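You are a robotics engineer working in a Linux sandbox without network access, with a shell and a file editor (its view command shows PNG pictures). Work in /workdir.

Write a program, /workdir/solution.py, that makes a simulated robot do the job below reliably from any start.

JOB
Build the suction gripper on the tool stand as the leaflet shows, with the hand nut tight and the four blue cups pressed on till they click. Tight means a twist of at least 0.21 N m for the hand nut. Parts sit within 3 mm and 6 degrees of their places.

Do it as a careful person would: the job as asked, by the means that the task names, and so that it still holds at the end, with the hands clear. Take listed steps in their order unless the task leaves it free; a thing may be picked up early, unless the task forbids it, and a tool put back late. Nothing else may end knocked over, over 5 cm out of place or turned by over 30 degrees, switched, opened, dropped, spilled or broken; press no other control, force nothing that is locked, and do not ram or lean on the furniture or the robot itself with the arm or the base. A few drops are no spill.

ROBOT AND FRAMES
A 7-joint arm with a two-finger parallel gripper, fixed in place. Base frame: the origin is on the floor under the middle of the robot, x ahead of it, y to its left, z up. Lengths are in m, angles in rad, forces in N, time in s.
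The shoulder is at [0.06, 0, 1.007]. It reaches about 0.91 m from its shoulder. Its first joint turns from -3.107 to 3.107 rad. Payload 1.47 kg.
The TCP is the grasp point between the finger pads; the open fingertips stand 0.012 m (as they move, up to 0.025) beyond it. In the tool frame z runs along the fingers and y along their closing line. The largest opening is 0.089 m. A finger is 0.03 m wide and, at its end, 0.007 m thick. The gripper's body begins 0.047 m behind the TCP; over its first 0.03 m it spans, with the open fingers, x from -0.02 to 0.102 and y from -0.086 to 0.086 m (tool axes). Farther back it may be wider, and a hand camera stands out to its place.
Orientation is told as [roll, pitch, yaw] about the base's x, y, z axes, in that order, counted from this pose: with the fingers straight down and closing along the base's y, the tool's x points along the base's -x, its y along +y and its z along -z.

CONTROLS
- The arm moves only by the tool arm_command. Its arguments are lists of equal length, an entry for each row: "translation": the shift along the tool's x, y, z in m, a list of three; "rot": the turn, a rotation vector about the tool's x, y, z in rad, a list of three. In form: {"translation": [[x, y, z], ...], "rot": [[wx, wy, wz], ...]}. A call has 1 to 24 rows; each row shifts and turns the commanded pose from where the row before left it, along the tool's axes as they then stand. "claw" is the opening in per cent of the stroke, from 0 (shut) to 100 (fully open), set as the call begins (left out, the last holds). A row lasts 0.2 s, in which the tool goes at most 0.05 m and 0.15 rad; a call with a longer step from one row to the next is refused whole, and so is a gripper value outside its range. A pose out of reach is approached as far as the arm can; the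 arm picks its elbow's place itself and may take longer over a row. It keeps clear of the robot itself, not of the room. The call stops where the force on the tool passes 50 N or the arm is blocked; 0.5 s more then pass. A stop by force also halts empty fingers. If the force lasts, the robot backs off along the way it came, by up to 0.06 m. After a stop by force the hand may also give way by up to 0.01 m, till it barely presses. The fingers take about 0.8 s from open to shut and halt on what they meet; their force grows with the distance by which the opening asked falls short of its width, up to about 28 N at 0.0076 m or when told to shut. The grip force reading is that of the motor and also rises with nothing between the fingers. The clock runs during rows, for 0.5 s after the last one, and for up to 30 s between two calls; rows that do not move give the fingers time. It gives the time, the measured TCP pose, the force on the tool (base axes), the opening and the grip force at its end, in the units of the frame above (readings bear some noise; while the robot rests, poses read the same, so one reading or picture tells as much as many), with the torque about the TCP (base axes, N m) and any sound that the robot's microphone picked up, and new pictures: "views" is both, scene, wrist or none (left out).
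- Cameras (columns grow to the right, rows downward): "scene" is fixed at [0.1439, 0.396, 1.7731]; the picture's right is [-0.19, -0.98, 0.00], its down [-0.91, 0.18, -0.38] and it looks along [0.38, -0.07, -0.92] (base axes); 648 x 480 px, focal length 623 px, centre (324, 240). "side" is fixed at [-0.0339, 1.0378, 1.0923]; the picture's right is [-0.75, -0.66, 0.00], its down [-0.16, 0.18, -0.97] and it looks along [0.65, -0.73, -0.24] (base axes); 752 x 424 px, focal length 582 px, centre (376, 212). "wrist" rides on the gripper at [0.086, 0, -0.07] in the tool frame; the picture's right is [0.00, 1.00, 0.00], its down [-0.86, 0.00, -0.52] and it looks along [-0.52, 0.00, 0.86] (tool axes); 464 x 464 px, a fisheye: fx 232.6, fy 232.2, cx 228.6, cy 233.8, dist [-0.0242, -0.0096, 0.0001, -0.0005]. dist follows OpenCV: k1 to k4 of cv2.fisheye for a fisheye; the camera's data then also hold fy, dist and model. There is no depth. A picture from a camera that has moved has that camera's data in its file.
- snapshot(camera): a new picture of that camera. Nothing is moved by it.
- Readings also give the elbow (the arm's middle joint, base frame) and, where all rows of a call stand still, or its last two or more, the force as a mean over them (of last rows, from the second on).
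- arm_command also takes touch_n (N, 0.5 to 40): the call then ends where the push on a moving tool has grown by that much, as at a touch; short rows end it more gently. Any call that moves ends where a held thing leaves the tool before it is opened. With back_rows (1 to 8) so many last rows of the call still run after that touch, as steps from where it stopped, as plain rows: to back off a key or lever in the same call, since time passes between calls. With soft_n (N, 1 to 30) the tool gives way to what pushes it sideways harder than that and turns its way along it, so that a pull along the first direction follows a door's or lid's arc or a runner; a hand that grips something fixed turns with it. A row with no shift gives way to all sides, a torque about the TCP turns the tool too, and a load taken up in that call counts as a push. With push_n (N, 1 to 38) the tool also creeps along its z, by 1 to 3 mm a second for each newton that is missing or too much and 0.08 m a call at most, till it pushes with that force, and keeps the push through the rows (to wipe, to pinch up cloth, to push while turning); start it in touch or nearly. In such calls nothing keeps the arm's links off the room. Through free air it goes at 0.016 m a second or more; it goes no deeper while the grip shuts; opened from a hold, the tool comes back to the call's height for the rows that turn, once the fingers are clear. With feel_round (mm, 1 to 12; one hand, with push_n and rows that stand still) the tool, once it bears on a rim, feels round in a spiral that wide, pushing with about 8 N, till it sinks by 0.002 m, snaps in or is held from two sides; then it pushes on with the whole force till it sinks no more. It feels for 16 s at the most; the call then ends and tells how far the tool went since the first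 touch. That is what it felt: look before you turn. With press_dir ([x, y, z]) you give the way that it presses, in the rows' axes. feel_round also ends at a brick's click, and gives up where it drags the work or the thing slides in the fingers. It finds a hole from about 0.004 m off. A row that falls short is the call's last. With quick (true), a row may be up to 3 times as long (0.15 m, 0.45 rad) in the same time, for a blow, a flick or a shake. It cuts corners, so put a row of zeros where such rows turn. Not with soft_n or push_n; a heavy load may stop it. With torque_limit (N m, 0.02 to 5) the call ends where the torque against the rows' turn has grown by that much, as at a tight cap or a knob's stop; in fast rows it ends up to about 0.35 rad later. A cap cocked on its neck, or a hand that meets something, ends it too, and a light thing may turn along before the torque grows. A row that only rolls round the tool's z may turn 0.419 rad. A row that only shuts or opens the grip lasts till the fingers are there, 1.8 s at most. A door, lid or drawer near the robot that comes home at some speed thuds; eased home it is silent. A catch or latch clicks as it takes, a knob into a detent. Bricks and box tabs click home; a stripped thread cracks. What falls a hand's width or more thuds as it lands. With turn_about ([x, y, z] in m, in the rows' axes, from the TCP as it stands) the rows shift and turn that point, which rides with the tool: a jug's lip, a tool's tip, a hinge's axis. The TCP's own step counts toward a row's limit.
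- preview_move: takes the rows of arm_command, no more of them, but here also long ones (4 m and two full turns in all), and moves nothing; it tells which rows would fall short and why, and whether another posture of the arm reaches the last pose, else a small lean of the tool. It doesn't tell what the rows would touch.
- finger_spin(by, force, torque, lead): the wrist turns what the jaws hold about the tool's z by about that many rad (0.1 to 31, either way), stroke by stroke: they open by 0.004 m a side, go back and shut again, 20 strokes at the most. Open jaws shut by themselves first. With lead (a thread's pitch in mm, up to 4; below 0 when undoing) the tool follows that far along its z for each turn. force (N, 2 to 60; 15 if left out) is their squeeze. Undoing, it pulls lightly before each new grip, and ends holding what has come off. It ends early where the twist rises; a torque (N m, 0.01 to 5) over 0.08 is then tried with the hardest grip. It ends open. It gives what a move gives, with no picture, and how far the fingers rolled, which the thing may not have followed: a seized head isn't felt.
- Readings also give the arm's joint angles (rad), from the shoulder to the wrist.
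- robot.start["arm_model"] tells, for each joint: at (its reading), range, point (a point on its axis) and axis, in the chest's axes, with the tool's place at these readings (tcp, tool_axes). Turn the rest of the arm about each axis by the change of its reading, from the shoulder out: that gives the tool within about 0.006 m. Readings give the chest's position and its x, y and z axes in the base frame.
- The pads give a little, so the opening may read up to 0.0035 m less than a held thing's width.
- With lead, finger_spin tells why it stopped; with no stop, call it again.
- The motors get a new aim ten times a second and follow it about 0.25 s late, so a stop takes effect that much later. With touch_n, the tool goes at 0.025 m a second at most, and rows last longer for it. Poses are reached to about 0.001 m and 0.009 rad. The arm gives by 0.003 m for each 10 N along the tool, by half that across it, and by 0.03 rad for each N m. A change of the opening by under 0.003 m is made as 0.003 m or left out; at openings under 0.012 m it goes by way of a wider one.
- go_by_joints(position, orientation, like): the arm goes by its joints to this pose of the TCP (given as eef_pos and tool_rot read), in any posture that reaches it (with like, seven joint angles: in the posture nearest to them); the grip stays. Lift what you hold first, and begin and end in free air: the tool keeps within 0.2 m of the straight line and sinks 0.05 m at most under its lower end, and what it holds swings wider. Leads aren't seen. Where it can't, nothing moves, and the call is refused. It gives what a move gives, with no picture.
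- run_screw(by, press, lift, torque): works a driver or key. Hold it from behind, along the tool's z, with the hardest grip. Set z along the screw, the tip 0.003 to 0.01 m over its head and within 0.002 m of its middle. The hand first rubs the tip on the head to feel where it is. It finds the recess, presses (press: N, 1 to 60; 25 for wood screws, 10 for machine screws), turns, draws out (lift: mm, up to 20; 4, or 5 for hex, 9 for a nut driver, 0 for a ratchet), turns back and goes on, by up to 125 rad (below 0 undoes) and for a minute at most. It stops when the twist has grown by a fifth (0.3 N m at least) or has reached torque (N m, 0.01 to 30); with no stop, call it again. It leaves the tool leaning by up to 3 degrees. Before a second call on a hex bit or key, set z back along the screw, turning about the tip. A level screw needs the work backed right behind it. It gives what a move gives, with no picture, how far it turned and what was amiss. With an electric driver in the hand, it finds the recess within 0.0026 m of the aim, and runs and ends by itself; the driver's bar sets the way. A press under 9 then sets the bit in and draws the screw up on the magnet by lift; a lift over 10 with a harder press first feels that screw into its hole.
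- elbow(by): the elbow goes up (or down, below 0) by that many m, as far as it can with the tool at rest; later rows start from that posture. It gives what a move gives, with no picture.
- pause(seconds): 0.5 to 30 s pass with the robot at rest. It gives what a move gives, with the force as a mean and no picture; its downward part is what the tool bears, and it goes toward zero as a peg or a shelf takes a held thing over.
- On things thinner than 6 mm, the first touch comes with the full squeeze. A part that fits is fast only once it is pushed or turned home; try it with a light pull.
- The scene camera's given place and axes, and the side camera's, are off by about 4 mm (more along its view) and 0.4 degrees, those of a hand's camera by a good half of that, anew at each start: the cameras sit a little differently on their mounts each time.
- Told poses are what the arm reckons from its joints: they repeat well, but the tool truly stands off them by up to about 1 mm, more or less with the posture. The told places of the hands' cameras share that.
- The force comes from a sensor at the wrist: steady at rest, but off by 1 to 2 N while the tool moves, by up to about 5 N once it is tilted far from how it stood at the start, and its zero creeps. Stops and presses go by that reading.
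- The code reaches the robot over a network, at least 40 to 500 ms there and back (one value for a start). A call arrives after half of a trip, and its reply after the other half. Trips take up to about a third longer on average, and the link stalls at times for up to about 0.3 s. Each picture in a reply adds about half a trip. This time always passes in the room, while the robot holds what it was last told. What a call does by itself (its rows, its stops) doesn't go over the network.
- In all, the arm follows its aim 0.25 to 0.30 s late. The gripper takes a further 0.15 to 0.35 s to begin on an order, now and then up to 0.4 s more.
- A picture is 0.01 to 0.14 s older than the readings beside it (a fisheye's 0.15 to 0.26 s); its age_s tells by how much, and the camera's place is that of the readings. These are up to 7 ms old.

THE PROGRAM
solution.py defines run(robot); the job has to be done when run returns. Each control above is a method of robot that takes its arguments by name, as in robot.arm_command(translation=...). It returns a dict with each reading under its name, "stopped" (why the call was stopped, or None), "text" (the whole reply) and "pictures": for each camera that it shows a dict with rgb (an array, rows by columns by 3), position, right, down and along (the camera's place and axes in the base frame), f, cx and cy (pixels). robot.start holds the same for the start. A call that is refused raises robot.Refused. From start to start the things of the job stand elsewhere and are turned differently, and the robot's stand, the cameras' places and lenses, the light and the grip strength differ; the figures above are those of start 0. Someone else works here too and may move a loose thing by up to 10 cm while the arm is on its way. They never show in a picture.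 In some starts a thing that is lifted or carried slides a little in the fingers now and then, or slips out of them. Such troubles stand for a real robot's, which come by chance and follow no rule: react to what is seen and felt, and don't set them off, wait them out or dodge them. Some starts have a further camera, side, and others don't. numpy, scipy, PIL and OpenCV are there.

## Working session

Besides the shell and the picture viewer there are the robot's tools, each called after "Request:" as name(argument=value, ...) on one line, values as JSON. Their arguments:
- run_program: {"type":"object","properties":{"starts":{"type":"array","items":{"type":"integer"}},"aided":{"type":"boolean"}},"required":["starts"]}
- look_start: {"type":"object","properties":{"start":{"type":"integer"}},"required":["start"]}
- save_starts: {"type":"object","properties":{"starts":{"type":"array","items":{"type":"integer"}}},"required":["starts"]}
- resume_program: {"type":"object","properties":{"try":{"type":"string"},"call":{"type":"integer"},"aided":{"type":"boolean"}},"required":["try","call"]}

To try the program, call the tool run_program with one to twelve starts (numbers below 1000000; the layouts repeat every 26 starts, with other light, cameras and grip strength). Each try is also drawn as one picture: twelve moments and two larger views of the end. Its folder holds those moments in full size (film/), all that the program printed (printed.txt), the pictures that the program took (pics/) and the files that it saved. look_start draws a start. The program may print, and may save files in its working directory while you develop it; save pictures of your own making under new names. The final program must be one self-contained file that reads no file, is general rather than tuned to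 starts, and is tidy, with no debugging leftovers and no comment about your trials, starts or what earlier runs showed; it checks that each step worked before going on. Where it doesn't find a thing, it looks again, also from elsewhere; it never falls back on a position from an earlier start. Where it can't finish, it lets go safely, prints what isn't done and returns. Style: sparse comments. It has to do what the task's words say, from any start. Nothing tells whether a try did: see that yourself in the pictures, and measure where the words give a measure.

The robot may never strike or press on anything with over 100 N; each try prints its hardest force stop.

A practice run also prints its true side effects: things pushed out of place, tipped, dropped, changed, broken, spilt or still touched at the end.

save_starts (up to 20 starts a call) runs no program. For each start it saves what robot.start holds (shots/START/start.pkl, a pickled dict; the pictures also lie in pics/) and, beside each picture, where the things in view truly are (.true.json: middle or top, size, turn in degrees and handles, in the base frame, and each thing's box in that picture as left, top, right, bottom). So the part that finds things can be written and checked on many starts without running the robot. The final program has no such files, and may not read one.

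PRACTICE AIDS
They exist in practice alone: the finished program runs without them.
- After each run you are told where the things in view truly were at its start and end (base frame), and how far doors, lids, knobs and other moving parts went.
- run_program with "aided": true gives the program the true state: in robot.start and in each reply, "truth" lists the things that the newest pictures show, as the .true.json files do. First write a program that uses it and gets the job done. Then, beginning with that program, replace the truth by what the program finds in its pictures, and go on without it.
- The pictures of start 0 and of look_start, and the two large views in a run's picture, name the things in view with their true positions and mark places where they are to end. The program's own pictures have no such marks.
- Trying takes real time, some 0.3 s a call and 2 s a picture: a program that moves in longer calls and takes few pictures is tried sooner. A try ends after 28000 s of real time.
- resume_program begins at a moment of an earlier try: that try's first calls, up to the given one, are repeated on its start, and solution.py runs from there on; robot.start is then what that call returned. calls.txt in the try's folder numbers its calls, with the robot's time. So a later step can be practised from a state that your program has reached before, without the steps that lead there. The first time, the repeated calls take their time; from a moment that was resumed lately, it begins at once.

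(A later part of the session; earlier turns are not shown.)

```bash
cd /workdir && wc -l src/*.py && ls runs | tail -15 && cat src/d_arm.py
```

```text
   80 src/a_geom.py
  224 src/b_shapes.py
  402 src/c_vision.py
  156 src/d_arm.py
   87 src/dbg.py
  197 src/e_plan.py
  241 src/f_bench.py
  397 src/g_job.py
 1784 total
023_start274
023_start275
023_start276
024_start210
025_start210
026_start260
026_start277
026_start278
026_start279
026_start280
026_start281
026_start282
026_start283
026_start284
026_start285

# ---------------------------------------------------------------- the arm

SHOULDER = np.array([0.06, 0.0, 1.007])
FINGERS_DOWN = np.diag([-1.0, 1.0, -1.0])
STROKE = 0.0887
LENS, LENS_PITCH = np.array([0.0855, 0.0, -0.0705]), 0.542


class Hitch(Exception):
    """A step went wrong in a way that a new attempt may mend."""


def bearing(p):
    return np.arctan2(p[1] - SHOULDER[1], p[0] - SHOULDER[0])


def reach(p):
    return length((p - SHOULDER)[:2])


def attitude(heading, tilt):
    """Tool axes with the camera on the side of heading and the fingers leaning that way by tilt."""
    x = flat(heading) * np.cos(tilt) + UP * np.sin(tilt)
    z = flat(heading) * np.sin(tilt) - UP * np.cos(tilt)
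    return np.column_stack([x, np.cross(z, x), z])


def heading_of(hand):
    return np.arctan2(hand.R[1, 1], hand.R[0, 1]) + QUARTER


def swivel(hand):
    """How far the hand is turned from heading away from the robot."""
    return wrap(heading_of(hand) - bearing(hand.p))


def slack(hand):
    """How far the arm is from being stretched, or folded up, at this pose."""
    to_wrist = hand.p - 0.247 * hand.axis - SHOULDER
    along = to_wrist @ hand.axis
    return min(0.6487 - np.hypot(along, length(to_wrist - along * hand.axis) - 0.076), length(to_wrist[:2]) - 0.17)


def between(a, b, share):
    """The pose that share of the way from a to b, turning the way that keeps the wrist within its range."""
    p = a.p + (b.p - a.p) * share
    first, last = [yawed(-heading_of(hand)) @ hand.R for hand in (a, b)]
    heading = bearing(p) + swivel(a) + (swivel(b) - swivel(a)) * share
    return Pose(p, yawed(heading) @ turn(turn_vector(last @ first.T) * share) @ first)


def eyeing(target, distance, heading, tilt):
    """The hand's pose that puts the target on the camera's axis."""
    R = attitude(heading, tilt)
    return Pose(target - R @ (LENS + distance * np.array([-np.sin(LENS_PITCH), 0, np.cos(LENS_PITCH)])), R)


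class Arm:
    def __init__(self, robot):
        self.robot = robot
        self.trim, self.tone = np.zeros(8), None
        self.gripping = self.clicked = False
        self.read(robot.start)

    def read(self, reply):
        self.hand = Pose(reply["eef_pos"], Rotation.from_euler("xyz", reply["tool_rot"]).as_matrix() @ FINGERS_DOWN)
        self.force, self.twist = np.array(reply["contact_force"]), reply["torque"][2]
        self.width, self.joints = reply["width"], reply["joint angles"]
        self.empty = self.width < 0.005 or reply["grip_force"] < 1.2
        self.clicked |= any(sound in str(reply.get("heard")) for sound in ("snap", "click"))
        return reply

    def rows(self, goals, step, swing):
        shifts, turns, at = [], [], self.hand
        for goal in goals:
            spin = turn_vector(at.R.T @ goal.R)
            count = max(1, int(np.ceil(max(length(goal.p - at.p) / step, length(spin) / swing))))
            for i in range(count):
                shifts.append(((goal.p - at.p) / count @ at.R @ turn(spin * i / count)).tolist())
                turns.append((spin / count).tolist())
            at = goal
        return shifts, turns

    def move(self, *goals, step=0.035, swing=0.13, rest=0, opening=None, **options):
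        """Goes through the poses. Returns False if the robot ended the move early."""
        shifts, turns = self.rows(goals, step, swing)
        shifts, turns = shifts + [[0, 0, 0]] * rest, turns + [[0, 0, 0]] * rest
        if opening is not None:
            options["claw"] = float(np.clip(100 * opening / STROKE, 0, 100))
            self.gripping = False
        for i in range(0, len(shifts), 24):
            stopped = self.read(self.robot.arm_command(translation=shifts[i:i + 24], rot=turns[i:i + 24],
                                                       **options))["stopped"]
            if self.gripping and (stopped or self.empty):
                self.read(self.robot.pause(seconds=0.6))
            if self.gripping and (self.empty or "left the tool" in str(stopped)):
                self.gripping = False
                raise Hitch("the part left the fingers")
            if stopped:
                return False
        return True

    def go(self, *goals, **options):
        if not self.move(*goals, **options):
            raise Hitch("the arm was stopped on its way")

    def shift(self, by, **options):
        self.go(self.hand.shifted(by), **options)

    def settle(self, goal, point=np.zeros(3)):
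        """Takes out what is left of the way to the goal, best at that point of the tool. The arm goes in whole mm."""
        free = self.force
        for _ in range(4):
            spin = turn_vector(goal.R @ self.hand.R.T)
            spin *= np.abs(spin).max() > 0.007
            turned = Pose(self.hand.p, turn(spin) @ self.hand.R)
            miss = goal(point) - turned(point)
            if np.abs(miss).max() < 0.6 * MM and not spin.any():
                return
            self.go(turned.shifted(np.round(miss, 3)), step=0.01, swing=0.05, rest=1)
            if length(self.force) > length(free) + 6:
                raise Hitch("something is in the way")
        if length(goal(point) - self.hand(point)) > 0.003:
            raise Hitch("the arm doesn't get there")

    def lower(self, depth, step, touch):
        """Goes straight down till it has gone that far or meets that force. Returns whether it met anything."""
        free, bottom = self.force[2], self.hand.p[2] - depth
        for _ in range(int(np.ceil(depth / (22 * step)))):
            down = self.hand.shifted(-UP * min(22 * step, self.hand.p[2] - bottom))
            if not self.move(down, step=step, touch_n=touch) or self.force[2] - free > touch:
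                return True
        return False

    def open(self, opening):
        self.move(rest=1, opening=opening)

    def press(self, force, **options):
        self.move(rest=5, push_n=force, press_dir=(-UP @ self.hand.R).tolist(), **options)

    def grip(self, opening=0.0):
        self.move(rest=1, opening=opening)
        self.gripping = not self.empty

    def by_joints(self, goal):
        angles = Rotation.from_matrix(goal.R @ FINGERS_DOWN).as_euler("xyz")
        like = [float(bearing(goal.p)), 0.2, 0.0, 1.8, 0.0, 0.8, 0.0]
        self.read(self.robot.go_by_joints(position=goal.p.tolist(), orientation=angles.tolist(), like=like))

    def look(self):
        view = View(self.robot.snapshot(camera="wrist")["pictures"]["wrist"], self.hand, self.width, self.trim,
                    self.tone)
        self.tone = view.tone if self.tone is None else self.tone
        return view
```

```bash
cd /workdir && cat src/g_job.py
```

```text
# ---------------------------------------------------------------- the job

# Over the table: what each part has to get past on its way down, and the lowest height at which it can catch.
WAY_IN = {MANIFOLD: (0.077, 0.050), STEM: (0.055, 0.052), RETAINER: (0.099, 0.073), NUT: (0.077, 0.075),
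          CUP: (0.099, 0.0955)}
FEELERS = np.array([(0, 0), (0, 0), (1, 0), (0, 1), (-1, 0), (0, -1), (1, 1), (-1, 1), (-1, -1), (1, -1), (2, 0),
                    (0, 2), (-2, 0), (0, -2)]) * MM
CUP_PUSH = 20
THREAD_PITCH = 1.5
KNOB_HOLD = 0.006 + tip_reach(GRIPS[NUT][0])  # the TCP over the nut's foot, with the fingertips clear of the retainer
TIGHT_TWISTS = (0.34, 0.32, 0.3, 0.28)  # for each new grip, all well over the 0.21 N m asked
MOST_HITCHES = 12


def swivelled(*angles):
    """The headings that are turned by these angles from pointing away from the robot."""
    return lambda place, held: bearing(place) + np.array(angles)


def facing(yaw):
    """The headings at which a held cross comes to lie along that yaw."""
    def headings(place, held):
        return yaw - Pose(R=attitude(0, pitch_in_hand(held)) @ held.R).yaw + QUARTER * np.arange(4)
    return headings


class Job(Bench):
    def __init__(self, robot):
        super().__init__(robot)
        self.tight = False
        self.last_seen = None
        self.lost, self.shunned = {}, []

    # -------- taking and putting

    def check_hold(self):
        """Allows for any slide of the part in the fingers. Returns the picture that tells."""
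        view, held = self.arm.look(), self.load.pose
        seen = fit_held(view, self.load.shape, self.last_seen or held, self.solids())
        if seen:
            now = seen * self.last_seen.inv() * held if self.last_seen else held
            if not self.last_seen or length(now.p - held.p) > 0.0012 or length(now.axis - held.axis) > 0.035:
                self.load.pose, self.last_seen = now, seen
        return view

    def sight(self, part, view):
        """Puts the part's place right by a picture from close by."""
        pose, share = fit([view], *part, [2, 2, 0.01, 0.01, 0.01, 2], others=self.solids(but=part))
        if share > 0.25:
            part.pose = pose

    def grasp(self, plan):
        arm, part = self.arm, plan.part
        shape, grasp = part.shape, part.pose.inv() * plan.grasp
        rise = max(0.03, TABLE + 0.072 - fingertips(plan.grasp, plan.opening))
        self.shunned.append(plan.grasp)
        self.travel(plan.grasp.shifted(UP * rise), plan.opening)
        view = arm.look()
        if self.review([view]):
            raise Hitch("a part has been moved")
        self.sight(part, view)
        arm.settle((part.pose * grasp).shifted(UP * rise))
        if arm.lower(rise - 0.002, 0.008, 6):
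            raise Hitch(f"the hand met something on its way to the {shape.name}")
        arm.settle(part.pose * grasp)
        self.sight(part, arm.look())
        held = arm.hand.inv() * part.pose
        arm.grip(SOFT_HOLD * (shape is CUP))
        self.loose.remove(part)
        if not (arm.gripping and 0.6 * min(plan.width, GRIPS[shape][0]) < arm.width < 1.12 * plan.width):
            raise Hitch(f"the fingers did not close on the {shape.name}")
        self.shunned.pop()
        self.load, self.last_seen = Thing(shape, in_jaws(shape, held) if plan.proper else held), None
        if plan.proper:
            self.check_hold()

    def take(self, plan):
        self.grasp(plan)
        self.arm.shift(UP * 0.015, step=0.005)
        self.arm.shift(UP * 0.02, step=0.02)

    def let_go(self, into):
        """Opens the fingers and draws the hand up. The part joins that list."""
        shape, held = self.load
        part = Thing(shape, self.arm.hand * held)
        self.load = None
        into.append(part)
        self.arm.open(max(opening_for(shape), self.arm.width + 0.01))
        self.arm.shift(UP * 0.04, step=0.015)
        return part

    def set_down(self, plan):
        arm = self.arm
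        self.travel(placing(*self.load, plan.place + UP * 0.03, plan.heading, plan.lean))
        if plan.proper:
            self.check_hold()
        goal = placing(*self.load, plan.place, plan.heading, plan.lean)
        bottom = goal.p[2] + max(TABLE + 0.001 - fingertips(goal, arm.width), -0.003)
        arm.settle(Pose([*goal.p[:2], max(arm.hand.p[2], bottom + 0.02)], goal.R))
        arm.lower(arm.hand.p[2] - bottom - 0.01, 0.003, 4)
        arm.lower(arm.hand.p[2] - bottom, 0.001, 2.5)
        self.let_go(self.loose)

    # -------- clearing the way

    def blocker(self, plan):
        """The loose part that is most in the way of the plan."""
        obstacles = Obstacles([part for part in self.loose if part is not plan.part])
        shape, held = plan.part.shape, plan.grasp.inv() * plan.part.pose
        hands = plan.grasp, placing(shape, held, plan.place, plan.heading, plan.lean)
        gaps = np.min([obstacles.gaps(hand_shape(plan.opening), hand) for hand in hands], axis=0)
        return obstacles.things[gaps.argmin()]

    def plan_aside(self, part, things):
        """A plan to stand the part on a free spot or, failing that, to lay it there ready to be stood up."""
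        obstacles, spots, floor = Obstacles(things, self.shunned), self.free_spots(part), self.floor(part.middle)
        tilts = TILTS if part.pose.lean < 0.7 else np.r_[TILTS, STEEP_TILTS]
        plan = plan_move(part, floor, obstacles, spots, swivelled(*SWIVELS), tilts)
        if not plan and part.pose.lean >= 0.7:
            lean = min(part.pose.lean, 1.68)
            plan = (plan_move(part, floor, obstacles, spots, swivelled(0), tilts, lean)
                    or plan_move(part, floor, obstacles, spots, swivelled(-1.8, 1.8), TILTS, -lean))
        return plan or plan_fetch(part, floor, obstacles, spots)

    def move_aside(self, part, depth=0):
        plan = self.plan_aside(part, self.things(but=part))
        if plan:
            self.take(plan)
            self.set_down(plan)
            return
        plan = self.plan_aside(part, self.fixtures + self.built)
        if not plan or depth > 2:
            raise Hitch(f"there is no way to take the {part.shape.name}")
        other = self.blocker(plan)
        if self.examine(other):
            self.move_aside(other, depth + 1)

    def crowding(self):
        """A loose part that would be hit, or be hard to take, once those before it are built."""
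        earlier = []
        for shape in ORDER:
            alike = [Thing(shape, place) for place in self.vacancies(shape)]
            for i, part in enumerate(self.queue(shape)):
                if shape is MANIFOLD or length((part.middle - self.stand.middle)[:2]) > 0.14:
                    continue
                things = self.fixtures + self.built + earlier
                coming = Obstacles(earlier + alike * (i > 0))
                plan = self.plan_mount(part, things + alike * (i > 0), things)
                if not plan or plan.cost > 5 or (coming.gaps(*part, np.arange(0, 0.1, 0.015)) < 0.008).any():
                    return part
            earlier += alike
        return None

    # -------- building

    def queue(self, shape):
        return sorted(of_shape(self.loose, shape), key=lambda part: length(part.middle - self.stand.middle))

    def plan_mount(self, part, things, later=None):
        shape, places = part.shape, self.vacancies(part.shape)
        if part.pose.lean > 0.01:
            return None
        headings = facing(places[0].yaw) if isinstance(shape, Cross) else swivelled(*SWIVELS)
        return plan_move(part, self.floor(part.middle), Obstacles(things, self.shunned), [place.p for place in places],
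                         headings, TILTS[:1] if shape is NUT else TILTS, later=Obstacles(later or things))

    def on_its_place(self, part):
        """Whether a part that counts as loose is in fact on its seat or, being the nut, on its thread."""
        play = 0.011 if part.shape is NUT else 0.003
        return part.pose.lean < 0.1 and any(
            length((part.pose.p - place.p)[:2]) < 0.003 and abs(part.pose.p[2] - place.p[2]) < play
            and (isinstance(part.shape, Round) or abs(wrap(part.pose.yaw - place.yaw, QUARTER)) < 0.1)
            for place in self.vacancies(part.shape))

    def finish(self, part):
        """Makes sure of a part that is found on its place."""
        part.pose = Pose(part.pose.p, yawed(part.pose.yaw))
        plan = self.plan_mount(part, self.things(but=part))
        if part.shape not in (NUT, CUP) or not plan:
            self.loose.remove(part)
            self.built.append(part)
            return
        self.grasp(plan)
        if part.shape is CUP:
            self.arm.grip()
            self.arm.press(CUP_PUSH)
        self.inspect(self.screw_down(plan) if part.shape is NUT else self.let_go(self.built))

    def advance(self, shape):
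        """Does the next thing that it takes to mount a part of this shape."""
        crowding = self.crowding()
        part = crowding or self.queue(shape)[0]
        if not self.examine(part):
            return
        if part.shape is shape and self.on_its_place(part):
            self.finish(part)
            return
        plan = None if crowding else self.plan_mount(part, self.things(but=part))
        if plan:
            self.take(plan)
            self.mount(plan)
            return
        plan = None if crowding else self.plan_mount(part, self.fixtures + self.built)
        if plan:
            part = self.blocker(plan)
            if not self.examine(part):
                return
        self.move_aside(part)

    def line_up(self, plan, height):
        """Brings the held part over its place, its foot at that height. Returns the hand's pose with it home."""
        arm, shape = self.arm, self.load.shape
        rise = UP * (TABLE + height - plan.place[2])
        arm.settle(placing(*self.load, plan.place + rise, plan.heading), self.load.pose.p)
        view = self.check_hold()
        group = Group([self.stand] + self.built)
        drift, share = fit([view], group, Pose(), [1.5, 1.5, 0.01, 0.01, 0.01, 0.01], reach=3,
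                           others=[(shape, arm.hand * self.load.pose)])
        goal = placing(*self.load, plan.place + drift.p * (share > 0.25), plan.heading)
        arm.settle(goal.shifted(rise), self.load.pose.p)
        return goal

    def foot_height(self):
        return (self.arm.hand * self.load.pose).p[2]

    def slide_home(self, plan):
        """Lowers the part onto its seat, feeling round about wherever it catches."""
        arm, (top, catch) = self.arm, WAY_IN[self.load.shape]
        goal = self.line_up(plan, top + 0.01)
        if self.load.shape is MANIFOLD and not arm.lower(top - catch + 0.004, 0.003, 3):
            goal = self.line_up(plan, catch + 0.006)
        for offset in FEELERS:
            arm.settle(Pose([*(goal.p[:2] + offset), arm.hand.p[2]], goal.R), self.load.pose.p)
            arm.lower(self.foot_height() - plan.place[2] + 0.001, 0.0015, 3)
            if self.foot_height() > plan.place[2] + 0.002:
                self.check_hold()
            if self.foot_height() < TABLE + catch - 0.002:
                if self.foot_height() > plan.place[2] + 0.002:
                    arm.lower(self.foot_height() - plan.place[2], 0.001, 7)
                return
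            arm.shift(UP * 0.003, step=0.003)
        raise Hitch(f"the {self.load.shape.name} does not go on")

    def square_up(self):
        """Turns the held retainer, and with it the manifold on its boss, back in line with the stand."""
        askew = wrap(self.places(RETAINER)[0].yaw - self.stand.pose.yaw, QUARTER)
        if abs(askew) > 0.04:
            self.arm.move(self.arm.hand.turned(yawed(-askew), self.stand.pose.p), swing=0.015, touch_n=6)

    def feel_on(self, plan, push):
        """Sets the part on the tip of its pin and feels round till it sinks on. A cup has to click."""
        arm, shape = self.arm, self.load.shape
        top, catch = WAY_IN[shape]
        for _ in range(3):
            self.line_up(plan, top + 0.012)
            arm.grip()
            arm.clicked = False
            arm.lower(0.02, 0.0015, 3)
            arm.press(5)
            if shape is NUT or self.foot_height() > TABLE + catch:
                arm.press(push, feel_round=4)
            if shape is CUP and not arm.clicked and self.foot_height() < TABLE + catch:
                arm.press(push)
            if arm.clicked if shape is CUP else self.foot_height() < TABLE + catch:
                return
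            arm.shift(UP * (TABLE + top + 0.012 - self.foot_height()), step=0.004)
        arm.grip(SOFT_HOLD * (shape is CUP))
        raise Hitch(f"the {shape.name} does not go on")

    def screw_down(self, plan):
        """Spins the nut down the stud. Returns it, as a built part."""
        arm, foot = self.arm, (self.arm.hand * self.load.pose).p
        nut, rolled = Thing(NUT, Pose(plan.place)), 0.0
        self.load, arm.gripping = None, False
        for _ in range(8):
            reply = arm.read(arm.robot.finger_spin(by=9.0, force=15, torque=0.3, lead=THREAD_PITCH))
            if arm.width < 0.005:
                raise Hitch("the nut came off the stud")
            rolled += abs(reply.get("fingers rolled", 0))
            height = max(foot[2] - rolled * THREAD_PITCH * MM / (2 * np.pi), plan.place[2])
            self.turn_to(Pose([*foot[:2], height + KNOB_HOLD], attitude(plan.heading, 0)))
            if reply["stopped"]:
                break
        self.built.append(nut)
        arm.shift(UP * 0.045, step=0.015)
        return nut

    def turn_to(self, goal):
        arm = self.arm
        arm.go(*(between(arm.hand, goal, share) for share in np.linspace(0.1, 1, 10)), rest=1)
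        arm.settle(goal)

    def tighten(self):
        """Twists the seated nut with the hardest grip till the wrist feels it tight."""
        arm, nut = self.arm, of_shape(self.built, NUT)[0]
        centre = self.places(NUT)[0].p + UP * KNOB_HOLD
        goal = Pose(centre, attitude(bearing(centre) + 0.6, 0))
        self.travel(goal.shifted(UP * 0.04), opening_for(NUT) + 0.004)
        pose, share = fit([arm.look()], *nut, [1.5, 1.5, 0.01, 0.01, 0.01, 0.01], others=self.solids(but=nut))
        goal.p[:2] = (pose if share > 0.25 else nut.pose).p[:2]
        arm.settle(goal.shifted(UP * 0.04))
        if arm.lower(0.04, 0.005, 5):
            raise Hitch("the hand met something on its way to the nut")
        for enough in TIGHT_TWISTS:
            arm.settle(goal)
            zero, twists = arm.twist, []
            arm.grip()
            while arm.gripping and len(twists) < 14 and not self.tight:
                arm.move(arm.hand.turned(yawed(-0.08), arm.hand.p), swing=0.04)
                twists.append(arm.twist - zero)
                self.tight = len(twists) > 2 and np.mean(twists[-3:]) > enough
            arm.open(opening_for(NUT) + 0.004)
            if self.tight:
                break
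            self.turn_to(goal)
        arm.shift(UP * 0.045, step=0.015)
        if not self.tight:
            raise Hitch("the nut does not get tight")

    def mount(self, plan):
        shape = self.load.shape
        self.travel(placing(*self.load, [*plan.place[:2], TABLE + WAY_IN[shape][0] + 0.02], plan.heading))
        if shape in (NUT, CUP):
            self.feel_on(plan, 8 if shape is NUT else CUP_PUSH)
        else:
            self.slide_home(plan)
        if shape is RETAINER:
            self.square_up()
        self.inspect(self.screw_down(plan) if shape is NUT else self.let_go(self.built))

    def recover(self):
        """Gets the hand up and empty after a hitch."""
        arm = self.arm
        if not arm.gripping:
            self.load = None
        if not self.load:
            arm.open(max(arm.width + 0.008 * arm.gripping, LOOK_OPENING))
        rise = TABLE + (0.14 if self.load else 0.125) - fingertips(arm.hand, arm.width)
        if rise > 0:
            arm.move(arm.hand.shifted(UP * min(rise, 0.08)), step=0.01)
        if self.stand:
            self.unwind()
        if self.load:
            part = Thing(self.load.shape, arm.hand * self.load.pose)
            place = self.free_spots(part)[0]
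            lean = 0.0 if abs(pitch_in_hand(self.load.pose)) < 0.65 else QUARTER
            self.set_down(Plan(0, part, arm.hand, place, bearing(place), lean))
        if self.stand:
            self.inspect()

    def step(self):
        """Does the next thing. Returns False once all is done."""
        due = next((shape for shape in ORDER if self.vacancies(shape)), None) if self.stand else None
        if self.stand and due:
            self.unwind()
        if not self.stand:
            self.get_bearings()
        elif due in (CUP, None) and not self.tight:
            self.tighten()
        elif due is None:
            return False
        else:
            if self.missing() != self.lost or not of_shape(self.loose, due):
                self.search()
                self.lost = self.missing()
            if not of_shape(self.loose, due):
                raise Hitch(f"no {due.name} is to be found")
            self.advance(due)
        return True

    def undone(self):
        left = [f"{count - len(of_shape(self.built, shape))} x {shape.name}" for shape, count in ORDER.items()
                if len(of_shape(self.built, shape)) < count]
        return left + ["tightening the nut"] * (not self.tight)


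def run(robot):
    job = Job(robot)
    hitches, pending = 0, False
    for _ in range(70):
        try:
            if pending:
                job.recover()
            pending = False
            if not job.step():
                break
        except (Hitch, robot.Refused) as hitch:
            print(f"Hitch: {hitch}")
            hitches, pending = hitches + 1, True
            if hitches > MOST_HITCHES:
                break
    try:
        job.rest()
    except (Hitch, robot.Refused):
        pass
    print("Not done: " + ", ".join(job.undone()) if job.undone() else "The gripper is built.")
```

```bash
cd /workdir && cat src/e_plan.py src/f_bench.py
```

```text
# ---------------------------------------------------------------- planning

ROOM = 0.02
SWIVELS = np.linspace(-1.8, 1.8, 19)
TILTS = np.array([0, 0.1, 0.2, 0.3, 0.45, 0.6])
STEEP_TILTS = np.array([0.9, 1.0, 1.08, 1.15])
TILT_RANGE = (-0.62, 1.2)

# For each part: its width in the jaws, the height at which they pinch it, and the lowest that their tips may go.
GRIPS = {MANIFOLD: (0.026, 0.003, 0.003), RETAINER: (0.026, -0.0035, -0.0035), STEM: (0.012, 0.033, 0.022),
         NUT: (0.031, 0.013, 0.003), CUP: (0.030, 0.015, 0.004)}
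SOFT_HOLD = 0.023  # the opening that holds a rubber cup without crushing it


def opening_for(shape):
    return GRIPS[shape][0] + 0.012


def lowest(shape, pose):
    return pose(shape.pieces)[..., 2].min()


def pitch_in_hand(held):
    """The tilt of the hand at which the held part stands upright."""
    return np.arctan2(held.axis[0], -held.axis[2])


class Obstacles:
    """Things to keep clear of, and poses of the hand that have not worked."""

    def __init__(self, things, shunned=()):
        self.things, self.shunned = things, shunned
        clouds = [thing.cloud for thing in things]
        self.points = np.vstack(clouds + [np.empty((0, 3))])
        self.owners = np.repeat(np.arange(len(things)), [len(cloud) for cloud in clouds])

    def gaps(self, shape, pose, rises=(0.0,)):
        """The gap, up to ROOM, from each thing to the shape at this pose or raised above it."""
        gaps = np.full(len(self.things), ROOM)
        low, high = shape.pieces.min((0, 1)) - ROOM, shape.pieces.max((0, 1)) + ROOM
        for rise in rises:
            points = pose.shifted(UP * rise).local(self.points)
            near = ((points > low) & (points < high)).all(1)
            np.minimum.at(gaps, self.owners[near], shape.distance(points[near]))
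        return gaps

    def cost(self, hand, opening):
        """How awkward it is for the hand to come straight down to this pose; infinite where it can't."""
        body = hand_shape(opening)
        spare = min(slack(hand), slack(hand.shifted(UP * 0.06)))
        if spare < 0.008 or abs(swivel(hand)) > 1.9 or hand(body.pieces[:4])[..., 2].min() < TABLE + 0.007:
            return np.inf
        gaps = self.gaps(body, hand, (0, 0.02, 0.045))
        if (gaps < 0.0015).any():
            return np.inf
        tilt = np.arccos(np.clip(-hand.axis[2], -1, 1))
        failures = sum(length(hand.p - other.p) < 0.02 and length(turn_vector(hand.R.T @ other.R)) < 0.35
                       for other in self.shunned)
        return (4 * failures + 6 * (ramp(gaps, 0.013, 0) ** 2).sum() + 2 * ramp(spare, 0.03, 0.008) ** 2
                + (0.1 + 1.5 * tilt ** 2) * swivel(hand) ** 2)

    def route(self, start, goal, width, load=None):
        """Poses that lead the hand, and what it holds, from start to goal as low as is safe."""
        riders = [(hand_shape(round(width, 3)), Pose())] + ([load] if load else [])

        def height(hand):
            return min(lowest(shape, hand * pose) for shape, pose in riders) - TABLE

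        def room(hand):
            return min(height(hand), *(self.gaps(shape, hand * pose).min(initial=ROOM) for shape, pose in riders))

        ends = [(hand, room(hand), slack(hand)) for hand in (start, goal)]
        best = (np.inf, None)
        levels = [0.03, 0.055] * bool(load) + [0.085, 0.115, 0.145, 0.2]
        for pull, level in lattice([0, 0.04, 0.1, 0.18], levels):
            aloft = [hand.shifted(UP * max(level - height(hand), 0)
                                  - flat(bearing(hand.p)) * min(pull, max(reach(hand.p) - 0.45, 0)))
                     for hand in (start, goal)]
            path = []
            for a, b in zip([start, *aloft], [*aloft, goal]):
                spin = abs(swivel(b) - swivel(a)) + length(turn_vector(b.R @ a.R.T))
                count = int(np.ceil(max(length(b.p - a.p) / 0.03, spin / 0.2) - 1e-6))
                path += [between(a, b, (i + 1) / count) for i in range(count)] + [b] * (count > 0)
            short = 0.0
            for hand in path[:-2]:
                needed = min(ROOM, *(gap + 0.3 * length(hand.p - end.p) for end, gap, _ in ends)) - 0.002
                short = max(short, needed - room(hand), min(0.006, *(spare for _, _, spare in ends)) - slack(hand))
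            best = min(best, (short, path), key=lambda option: option[0])
            if short <= 0:
                break
        if best[0] > 0.012:
            raise Hitch("there is no free way")
        return best[1]


def grasps(part, floor, tilts):
    """The hand's poses that could take the part, which lies on a floor at that height."""
    shape, pose = part
    width, pinch, dip = GRIPS[shape]
    tip = tip_reach(width)
    pad, axis = np.array([0, 0, tip - 0.01]), pose.axis * np.sign(pose.axis[2])
    if isinstance(shape, Cross):
        pad = np.array([-0.015, 0, tip])
        ways = [(pose.R, k * QUARTER, pose(UP * pinch - flat(k * QUARTER) * 0.052)) for k in range(4)]
    elif axis[2] > 0.7:
        ways = [(turn_between(UP, axis), heading, pose(UP * pinch)) for heading in bearing(pose.p) + SWIVELS]
    else:
        along = np.arctan2(pose.axis[1], pose.axis[0])
        ways = [(np.eye(3), heading, pose(UP * pinch)) for heading in (along, along + np.pi)]
    bottom = max(floor + 0.0015, pose.p[2] + dip if pose.lean < 0.5 else 0)
    for frame, heading, point in ways:
        for tilt in tilts:
            R = frame @ attitude(heading, tilt)
            hand = Pose(point - R @ pad, R)
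            yield hand.shifted(UP * max(bottom - fingertips(hand, width), 0))


def fingertips(hand, width):
    """The height of the fingertips' lowest corner."""
    return hand(lattice([-0.015, 0.015], [-width / 2 - 0.01, width / 2 + 0.01], [tip_reach(width)]))[:, 2].min()


def in_jaws(shape, held):
    """The part's pose in the hand once the jaws have squared and centred it."""
    if isinstance(shape, Cross):
        pinch = np.array([0, 0, tip_reach(GRIPS[shape][0]) - 0.01])
        along = max((held.R @ flat(k * QUARTER) for k in range(4)), key=lambda v: v @ (held.p - pinch))
        held = held.turned(turn_between(along, unit(along * [1, 0, 1])), held.p)
    held = held.turned(turn_between(held.axis, unit(held.axis * [1, 0, 1])), held(shape.middle))
    R = turn([0, np.arctan2(held.axis[0], held.axis[2]), 0]) if isinstance(shape, Round) else held.R
    return Pose(held.p * [1, 0, 1], R)


def placing(shape, held, place, heading, lean=0.0):
    """The hand's pose that sets the held part on the place, upright or leaning back by that angle."""
    R = attitude(heading, np.clip(wrap(pitch_in_hand(held) + lean), *TILT_RANGE))
    part = Pose(R=R) * held
    foot = [*part(shape.middle)[:2], lowest(shape, part)] if lean else part.p
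    return Pose(place - foot, R)


class Plan:
    """How a part is taken and where it is put. A width is given where the part is not taken by its proper hold."""

    def __init__(self, cost, part, grasp, place, heading, lean, width=None):
        self.cost, self.part, self.grasp = cost, part, grasp
        self.place, self.heading, self.lean = place, heading, lean
        self.proper, self.width = width is None, width or GRIPS[part.shape][0]
        self.opening = self.width + 0.012


def plan_move(part, floor, obstacles, places, headings, tilts, lean=0.0, later=None):
    """The best plan to put the part on one of the places, or None. later are the obstacles there, if others."""
    shape, opening = part.shape, opening_for(part.shape)
    liked = 0.3 if isinstance(shape, Cross) else 0.0
    options = sorted(((obstacles.cost(hand, opening), hand) for hand in grasps(part, floor, tilts)),
                     key=lambda option: option[0])
    best, tried = None, set()
    for cost, hand in options:
        held = hand.inv() * part.pose
        pitch = pitch_in_hand(held)
        if cost == np.inf or round(pitch, 2) in tried or not TILT_RANGE[0] < wrap(pitch + lean) < TILT_RANGE[1]:
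            continue
        tried.add(round(pitch, 2))
        cost += 3 * (np.arccos(np.clip(-hand.axis[2], -1, 1)) - liked) ** 2 + 3 * (wrap(pitch + lean) - liked) ** 2
        for place in places:
            for heading in headings(place, held):
                if best and cost >= best.cost:
                    break
                goal = placing(shape, held, place, heading, lean)
                drop = max(TABLE + 0.0015 - fingertips(goal, GRIPS[shape][0]), 0)
                total = cost + 100 * drop + (later or obstacles).cost(goal.shifted(UP * drop), opening)
                if drop < 0.007 and total < (best.cost if best else np.inf):
                    best = Plan(total, part, hand, place, heading, lean)
    return best



def plan_fetch(part, floor, obstacles, places):
    """The best plan to pinch the part anyhow and put it, as it lies, on one of the places; or None."""
    options = []
    for heading, tilt, depth in lattice(bearing(part.middle) + SWIVELS, np.r_[TILTS, 0.75, STEEP_TILTS], [0.01, 0.002]):
        R = attitude(heading, tilt)
        extent = (part.cloud - part.middle) @ R[:, 1]
        width = round(np.ptp(extent), 3)
        if width < 0.07:
            hand = Pose(part.middle + R @ [0, extent.max() - width / 2, depth - tip_reach(width)], R)
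            hand = hand.shifted(UP * max(floor + 0.0015 - fingertips(hand, width), 0))
            options.append((obstacles.cost(hand, width + 0.012) + tilt ** 2 + 30 * width - 300 * depth, hand, tilt, width))
    for cost, hand, tilt, width in sorted(options, key=lambda option: option[0]):
        held = hand.inv() * part.pose
        lean = tilt - pitch_in_hand(held)
        for place in places if cost < np.inf else []:
            if obstacles.cost(placing(part.shape, held, place + UP * 0.004, bearing(place), lean), width + 0.012) < 3:
                return Plan(cost, part, hand, place, bearing(place), lean, width)
    return None

# ---------------------------------------------------------------- knowing the bench

ORDER = {MANIFOLD: 1, STEM: 4, RETAINER: 1, NUT: 1, CUP: 4}
LOOK_OPENING = 0.03
OVERVIEW = [(0.61, 0.8), (0.61, 0.27), (0.61, -0.27), (0.61, -0.8), (0.42, -0.55), (0.42, 0.1), (0.42, 0.75)]


def on_table(distance, angle):
    return SHOULDER * [1, 1, 0] + flat(angle) * distance + UP * TABLE


def of_shape(things, shape):
    return [thing for thing in things if thing.shape is shape]


class Bench:
    """Keeps track of where everything is, and gets the hand about."""

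    def __init__(self, robot):
        self.arm = Arm(robot)
        self.fixtures, self.built, self.loose = [], [], []
        self.stand = self.load = None
        self.overviews = []

    def things(self, but=None):
        return [thing for thing in self.fixtures + self.built + self.loose if thing is not but]

    def solids(self, but=None):
        return [thing for thing in self.things(but) if thing.shape is not LEAFLET]

    def floor(self, p):
        for _, tray in of_shape(self.fixtures, TRAY):
            x, y, _ = tray.local(p)
            if abs(x) < 0.087 and abs(y) < 0.104:
                return TABLE + (0.019 if x > 0.051 else 0.005)
        return TABLE

    def in_the_open(self, p):
        behind = [pose.local(p) for _, pose in of_shape(self.fixtures, LEAFLET)]
        return (0.15 < reach(p) < 0.95 and abs(bearing(p)) < 1.25
                and not any(x > 0.005 and abs(y) < 0.225 for x, y, _ in behind))

    def travel(self, goal, opening=None):
        arm = self.arm
        path = Obstacles(self.things()).route(arm.hand, goal, max(arm.width, opening or 0), self.load)
        arm.go(*path, step=0.016 if self.load else 0.035, rest=1, opening=opening)
        if length(arm.hand.p - goal.p) > 0.015 or length(turn_vector(arm.hand.R.T @ goal.R)) > 0.1:
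            raise Hitch("the arm doesn't get there")

    def rest(self):
        self.travel(self.vantage(on_table(0.58, np.clip(bearing(self.arm.hand.p), -0.6, 0.6)), 0.38))

    def unwind(self):
        """Brings the elbow back over the arm if it has wandered aside."""
        if abs(self.arm.joints[2]) > 0.5:
            try:
                self.rest()
            except Hitch:
                if self.arm.hand.p[2] < TABLE + 0.2:
                    raise
            self.arm.by_joints(self.arm.hand)

    def vantage(self, point, height, side=0.0):
        """A free pose from which the camera, at that height and that far to the left, sees the point."""
        out = bearing(point)
        tilt = np.clip((reach(point) - 0.3) * 2.2, 0, LENS_PITCH)
        lens = point * [1, 1, 0] + UP * (TABLE + height) + flat(out + QUARTER) * side
        lens += flat(out) * (lens[2] - point[2]) * np.tan(LENS_PITCH - tilt - 0.24)
        obstacles = Obstacles(self.things())
        for _ in range(12):
            hand = eyeing(lens, 0, out, tilt)
            if slack(hand) > 0.01 and (obstacles.gaps(hand_shape(LOOK_OPENING), hand) > 0.015).all():
                break
            lens += UP * 0.01 + flat(out) * 0.02 * np.sign(0.5 - reach(lens))
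        return hand

    def look_from(self, hand):
        self.travel(hand, LOOK_OPENING)
        return self.arm.look()

    def stereo(self, point, height):
        hands = [self.vantage(point, height, side) for side in (-0.085, 0.085)]
        return [self.look_from(hand) for hand in sorted(hands, key=lambda hand: length(hand.p - self.arm.hand.p))]

    def overview(self, turned=0.0):
        return [self.look_from(self.vantage(on_table(distance, angle + turned), 0.38)) for distance, angle in OVERVIEW]

    def get_bearings(self):
        """Finds the fixtures and the parts, and trims the camera on the stand."""
        arm, views = self.arm, []
        arm.by_joints(self.vantage(on_table(*OVERVIEW[0]), 0.38))
        for turned in (0.0, 0.25, -0.25):
            views += self.overview(turned)
            leaflet = find_leaflet(views)
            self.fixtures = [Thing(LEAFLET, leaflet)] if leaflet else []
            stands = spot(views, STAND, self.fixtures, self.floor, self.in_the_open)
            if stands and leaflet:
                break
        if not stands:
            raise Hitch("the tool stand is not to be seen")
        self.stand = Thing(STAND, stands[0][1])
        self.fixtures.append(self.stand)
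        top, out = self.stand.pose.p + UP * 0.04, bearing(self.stand.pose.p)
        close = [self.look_from(eyeing(top, 0.22, out + swing, tilt))
                 for swing, tilt in ((1.3, 0), (0, LENS_PITCH), (-1.3, 0))]
        arm.trim, self.stand.pose = calibrate(close, self.stand.pose)
        for view in views + close:
            view.retrim(arm.trim)
        self.overviews = views
        self.fixtures += [Thing(TRAY, pose) for _, pose in spot(views, TRAY, self.fixtures, self.floor,
                                                                self.in_the_open, least=0.55)]
        self.recognise(views + close)

    def missing(self):
        present = self.built + self.loose + ([self.load] if self.load else [])
        counts = {shape: count - len(of_shape(present, shape)) for shape, count in ORDER.items()}
        return {shape: count for shape, count in counts.items() if count > 0}

    def recognise(self, views, heights=(0.0,), wanted=None):
        """Adds those of the missing parts that the pictures show."""
        for shape in (RETAINER, MANIFOLD, STEM, CUP, NUT):
            if shape in self.missing():
                levels = (*heights, POST_TOP) if shape is RETAINER else heights
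                for _, pose in spot(views, shape, self.things(), self.floor, wanted or self.in_the_open,
                                    self.missing()[shape], levels):
                    self.loose.append(Thing(shape, pose))
                    if shape is RETAINER and abs(pose.p[2] - TABLE - POST_TOP) < MM and not of_shape(self.fixtures, POST):
                        self.fixtures.append(Thing(POST, pose.shifted(-UP * POST_TOP)))

    def search(self):
        """Looks all over the table, and on the stand, till every part is found."""
        for turned in (0.0, 0.25, -0.25):
            if not self.missing():
                return
            views = self.overview(turned)
            self.review(views)
            if self.missing():
                views = self.stereo(self.stand.middle, 0.28)
                for level in (0.0, 0.025, 0.05, 0.075, 0.1):
                    self.recognise(views, level + np.arange(0, 0.025, 0.005) * (level > 0),
                                   lambda p: length((p - self.stand.middle)[:2]) < 0.1)

    def review(self, views):
        """Forgets the loose parts that have left their places and seeks them anew. Returns whether any had."""
        gone = [part for part in self.loose if has_left(views, part, self.things(but=part))]
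        self.loose = [part for part in self.loose if part not in gone]
        if len(views) > 1:
            self.recognise(views)
        return bool(gone)

    def measure(self, part, views, levels, hints=()):
        """Fits the part's pose. Returns whether it stands squarely on one of the levels; None if it doesn't show."""
        shape, others, guesses = part.shape, self.solids(but=part), [part.pose, *hints]
        if part.pose.lean > 0.2:
            guesses += [pose for _, pose in spot(views, shape, self.things(but=part), self.floor,
                                                 lambda p: length((p - part.middle)[:2]) < 0.03)]
        pose, share = max((fit(views, shape, guess, [4, 4, 3, 6, 6, 6], reach=6, others=others) for guess in guesses),
                          key=lambda result: result[1])
        if share < 0.25:
            return None
        part.pose = pose
        level = min(levels, key=lambda height: abs(height - pose.p[2]))
        amiss = max(pose.lean / 0.07, abs(pose.p[2] - level) / 0.0025)
        if amiss > 2.2:
            return False
        square = pose.turned(turn_between(pose.axis, UP), part.middle)
        square.p[2] = level
        square, met = fit(views, shape, square, [2, 2, 0.01, 0.01, 0.01, 3], reach=2, others=others)
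        if amiss > 1 and met < share - 0.1:
            return False
        part.pose = square
        return True

    def examine(self, part):
        """Takes a close look at the part and its neighbours. Returns whether it was where it was thought to be."""
        views = self.stereo(part.middle, 0.22 if part.middle[2] < TABLE + 0.04 else 0.28)
        self.review(views)
        for near in list(self.loose):
            if length(near.middle - part.middle) < 0.07 + near.shape.radius + part.shape.radius:
                levels = [self.floor(near.middle), TABLE + POST_TOP, self.places(near.shape)[0].p[2]]
                if self.measure(near, views, levels) is None and near is part:
                    self.loose.remove(part)
                    self.recognise(views)
        return part in self.loose

    def free_spots(self, part):
        """A few bare places on the table, the roomiest and nearest first."""
        polar = lattice(np.arange(0.4, 0.57, 0.04), np.arange(-0.9, 0.91, 0.06))
        spots = np.array([on_table(*place) for place in polar])
        taken = np.vstack([thing.cloud for thing in self.things(but=part)])[:, :2]
        room = np.array([length(taken - place[:2]).min() for place in spots]) - part.shape.radius
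        merit = (np.minimum(room, 0.08) - 0.1 * length(spots - part.middle) - 0.15 * np.abs(polar[:, 0] - 0.48)
                 - 0.1 * (length(spots - self.stand.pose.p) < 0.17))
        for radius, worth in ((0.04, 0.1), (0.12, 0.04)):
            around = spots[:, None] + radius * np.array([flat(a) for a in np.arange(0, 6.2, 0.4)])
            bare = np.max([view.sample(view.pixels(around), view.colours["bare"]) for view in self.overviews], 0)
            merit -= worth * (bare.mean(1) < 0.8)
        return [spots[i] for i in np.argsort(-merit)[:6] if room[i] > 0.025]

    def places(self, shape):
        """The poses in which parts of this shape belong."""
        stand = self.stand.pose
        manifold = next((pose for _, pose in of_shape(self.built, MANIFOLD)), stand.shifted(UP * SEAT))
        stems = [manifold * Pose(flat(k * QUARTER) * HOLE_CIRCLE + UP * (MANIFOLD.height - SPIGOT)) for k in range(4)]
        if shape is CUP and len(of_shape(self.built, STEM)) == 4:
            stems = [pose for _, pose in of_shape(self.built, STEM)]
        return {MANIFOLD: [stand.shifted(UP * SEAT)], STEM: stems,
                RETAINER: [manifold.shifted(UP * (MANIFOLD.height + COLLAR))],
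                NUT: [stand.shifted(UP * (SEAT + MANIFOLD.height + COLLAR + RETAINER.height))],
                CUP: [stem.shifted(UP * (STEM.height - SOCKET)) for stem in stems]}[shape]

    def vacancies(self, shape):
        return [place for place in self.places(shape)
                if all(length(place.p - pose.p) > 0.02 for _, pose in of_shape(self.built, shape))]

    def follow(self, views, things, spread):
        """Moves the things, as one, to where the pictures show them."""
        others = [other for other in self.solids() if other not in things]
        move, share = fit(views, Group(things), Pose(), spread, reach=3, others=others)
        for thing in things if share > 0.3 else []:
            thing.pose = move * thing.pose

    def inspect(self, newest=None):
        """Measures what is built. A part that is not in its place counts as loose again."""
        views = self.stereo(self.stand.middle, 0.28)
        older = [part for part in self.built if part is not newest]
        self.follow(views, [self.stand] + older, [1, 1, 0.01, 0.01, 0.01, 0.01])
        if older:
            self.follow(views, older, [0.2, 0.2, 0.01, 0.01, 0.01, 2])
            for part in of_shape(older, older[-1].shape):
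                if has_left(views, part, self.things(but=part)):
                    self.built.remove(part)
        if newest:
            place = min(self.places(newest.shape), key=lambda pose: length(pose.p - newest.pose.p))
            square = self.measure(newest, views, [place.p[2]], [place])
            if not square or length(newest.pose.p - place.p) > 0.003:
                self.built.remove(newest)
                self.loose += [newest] * (square is not None)
        self.review(views)
```

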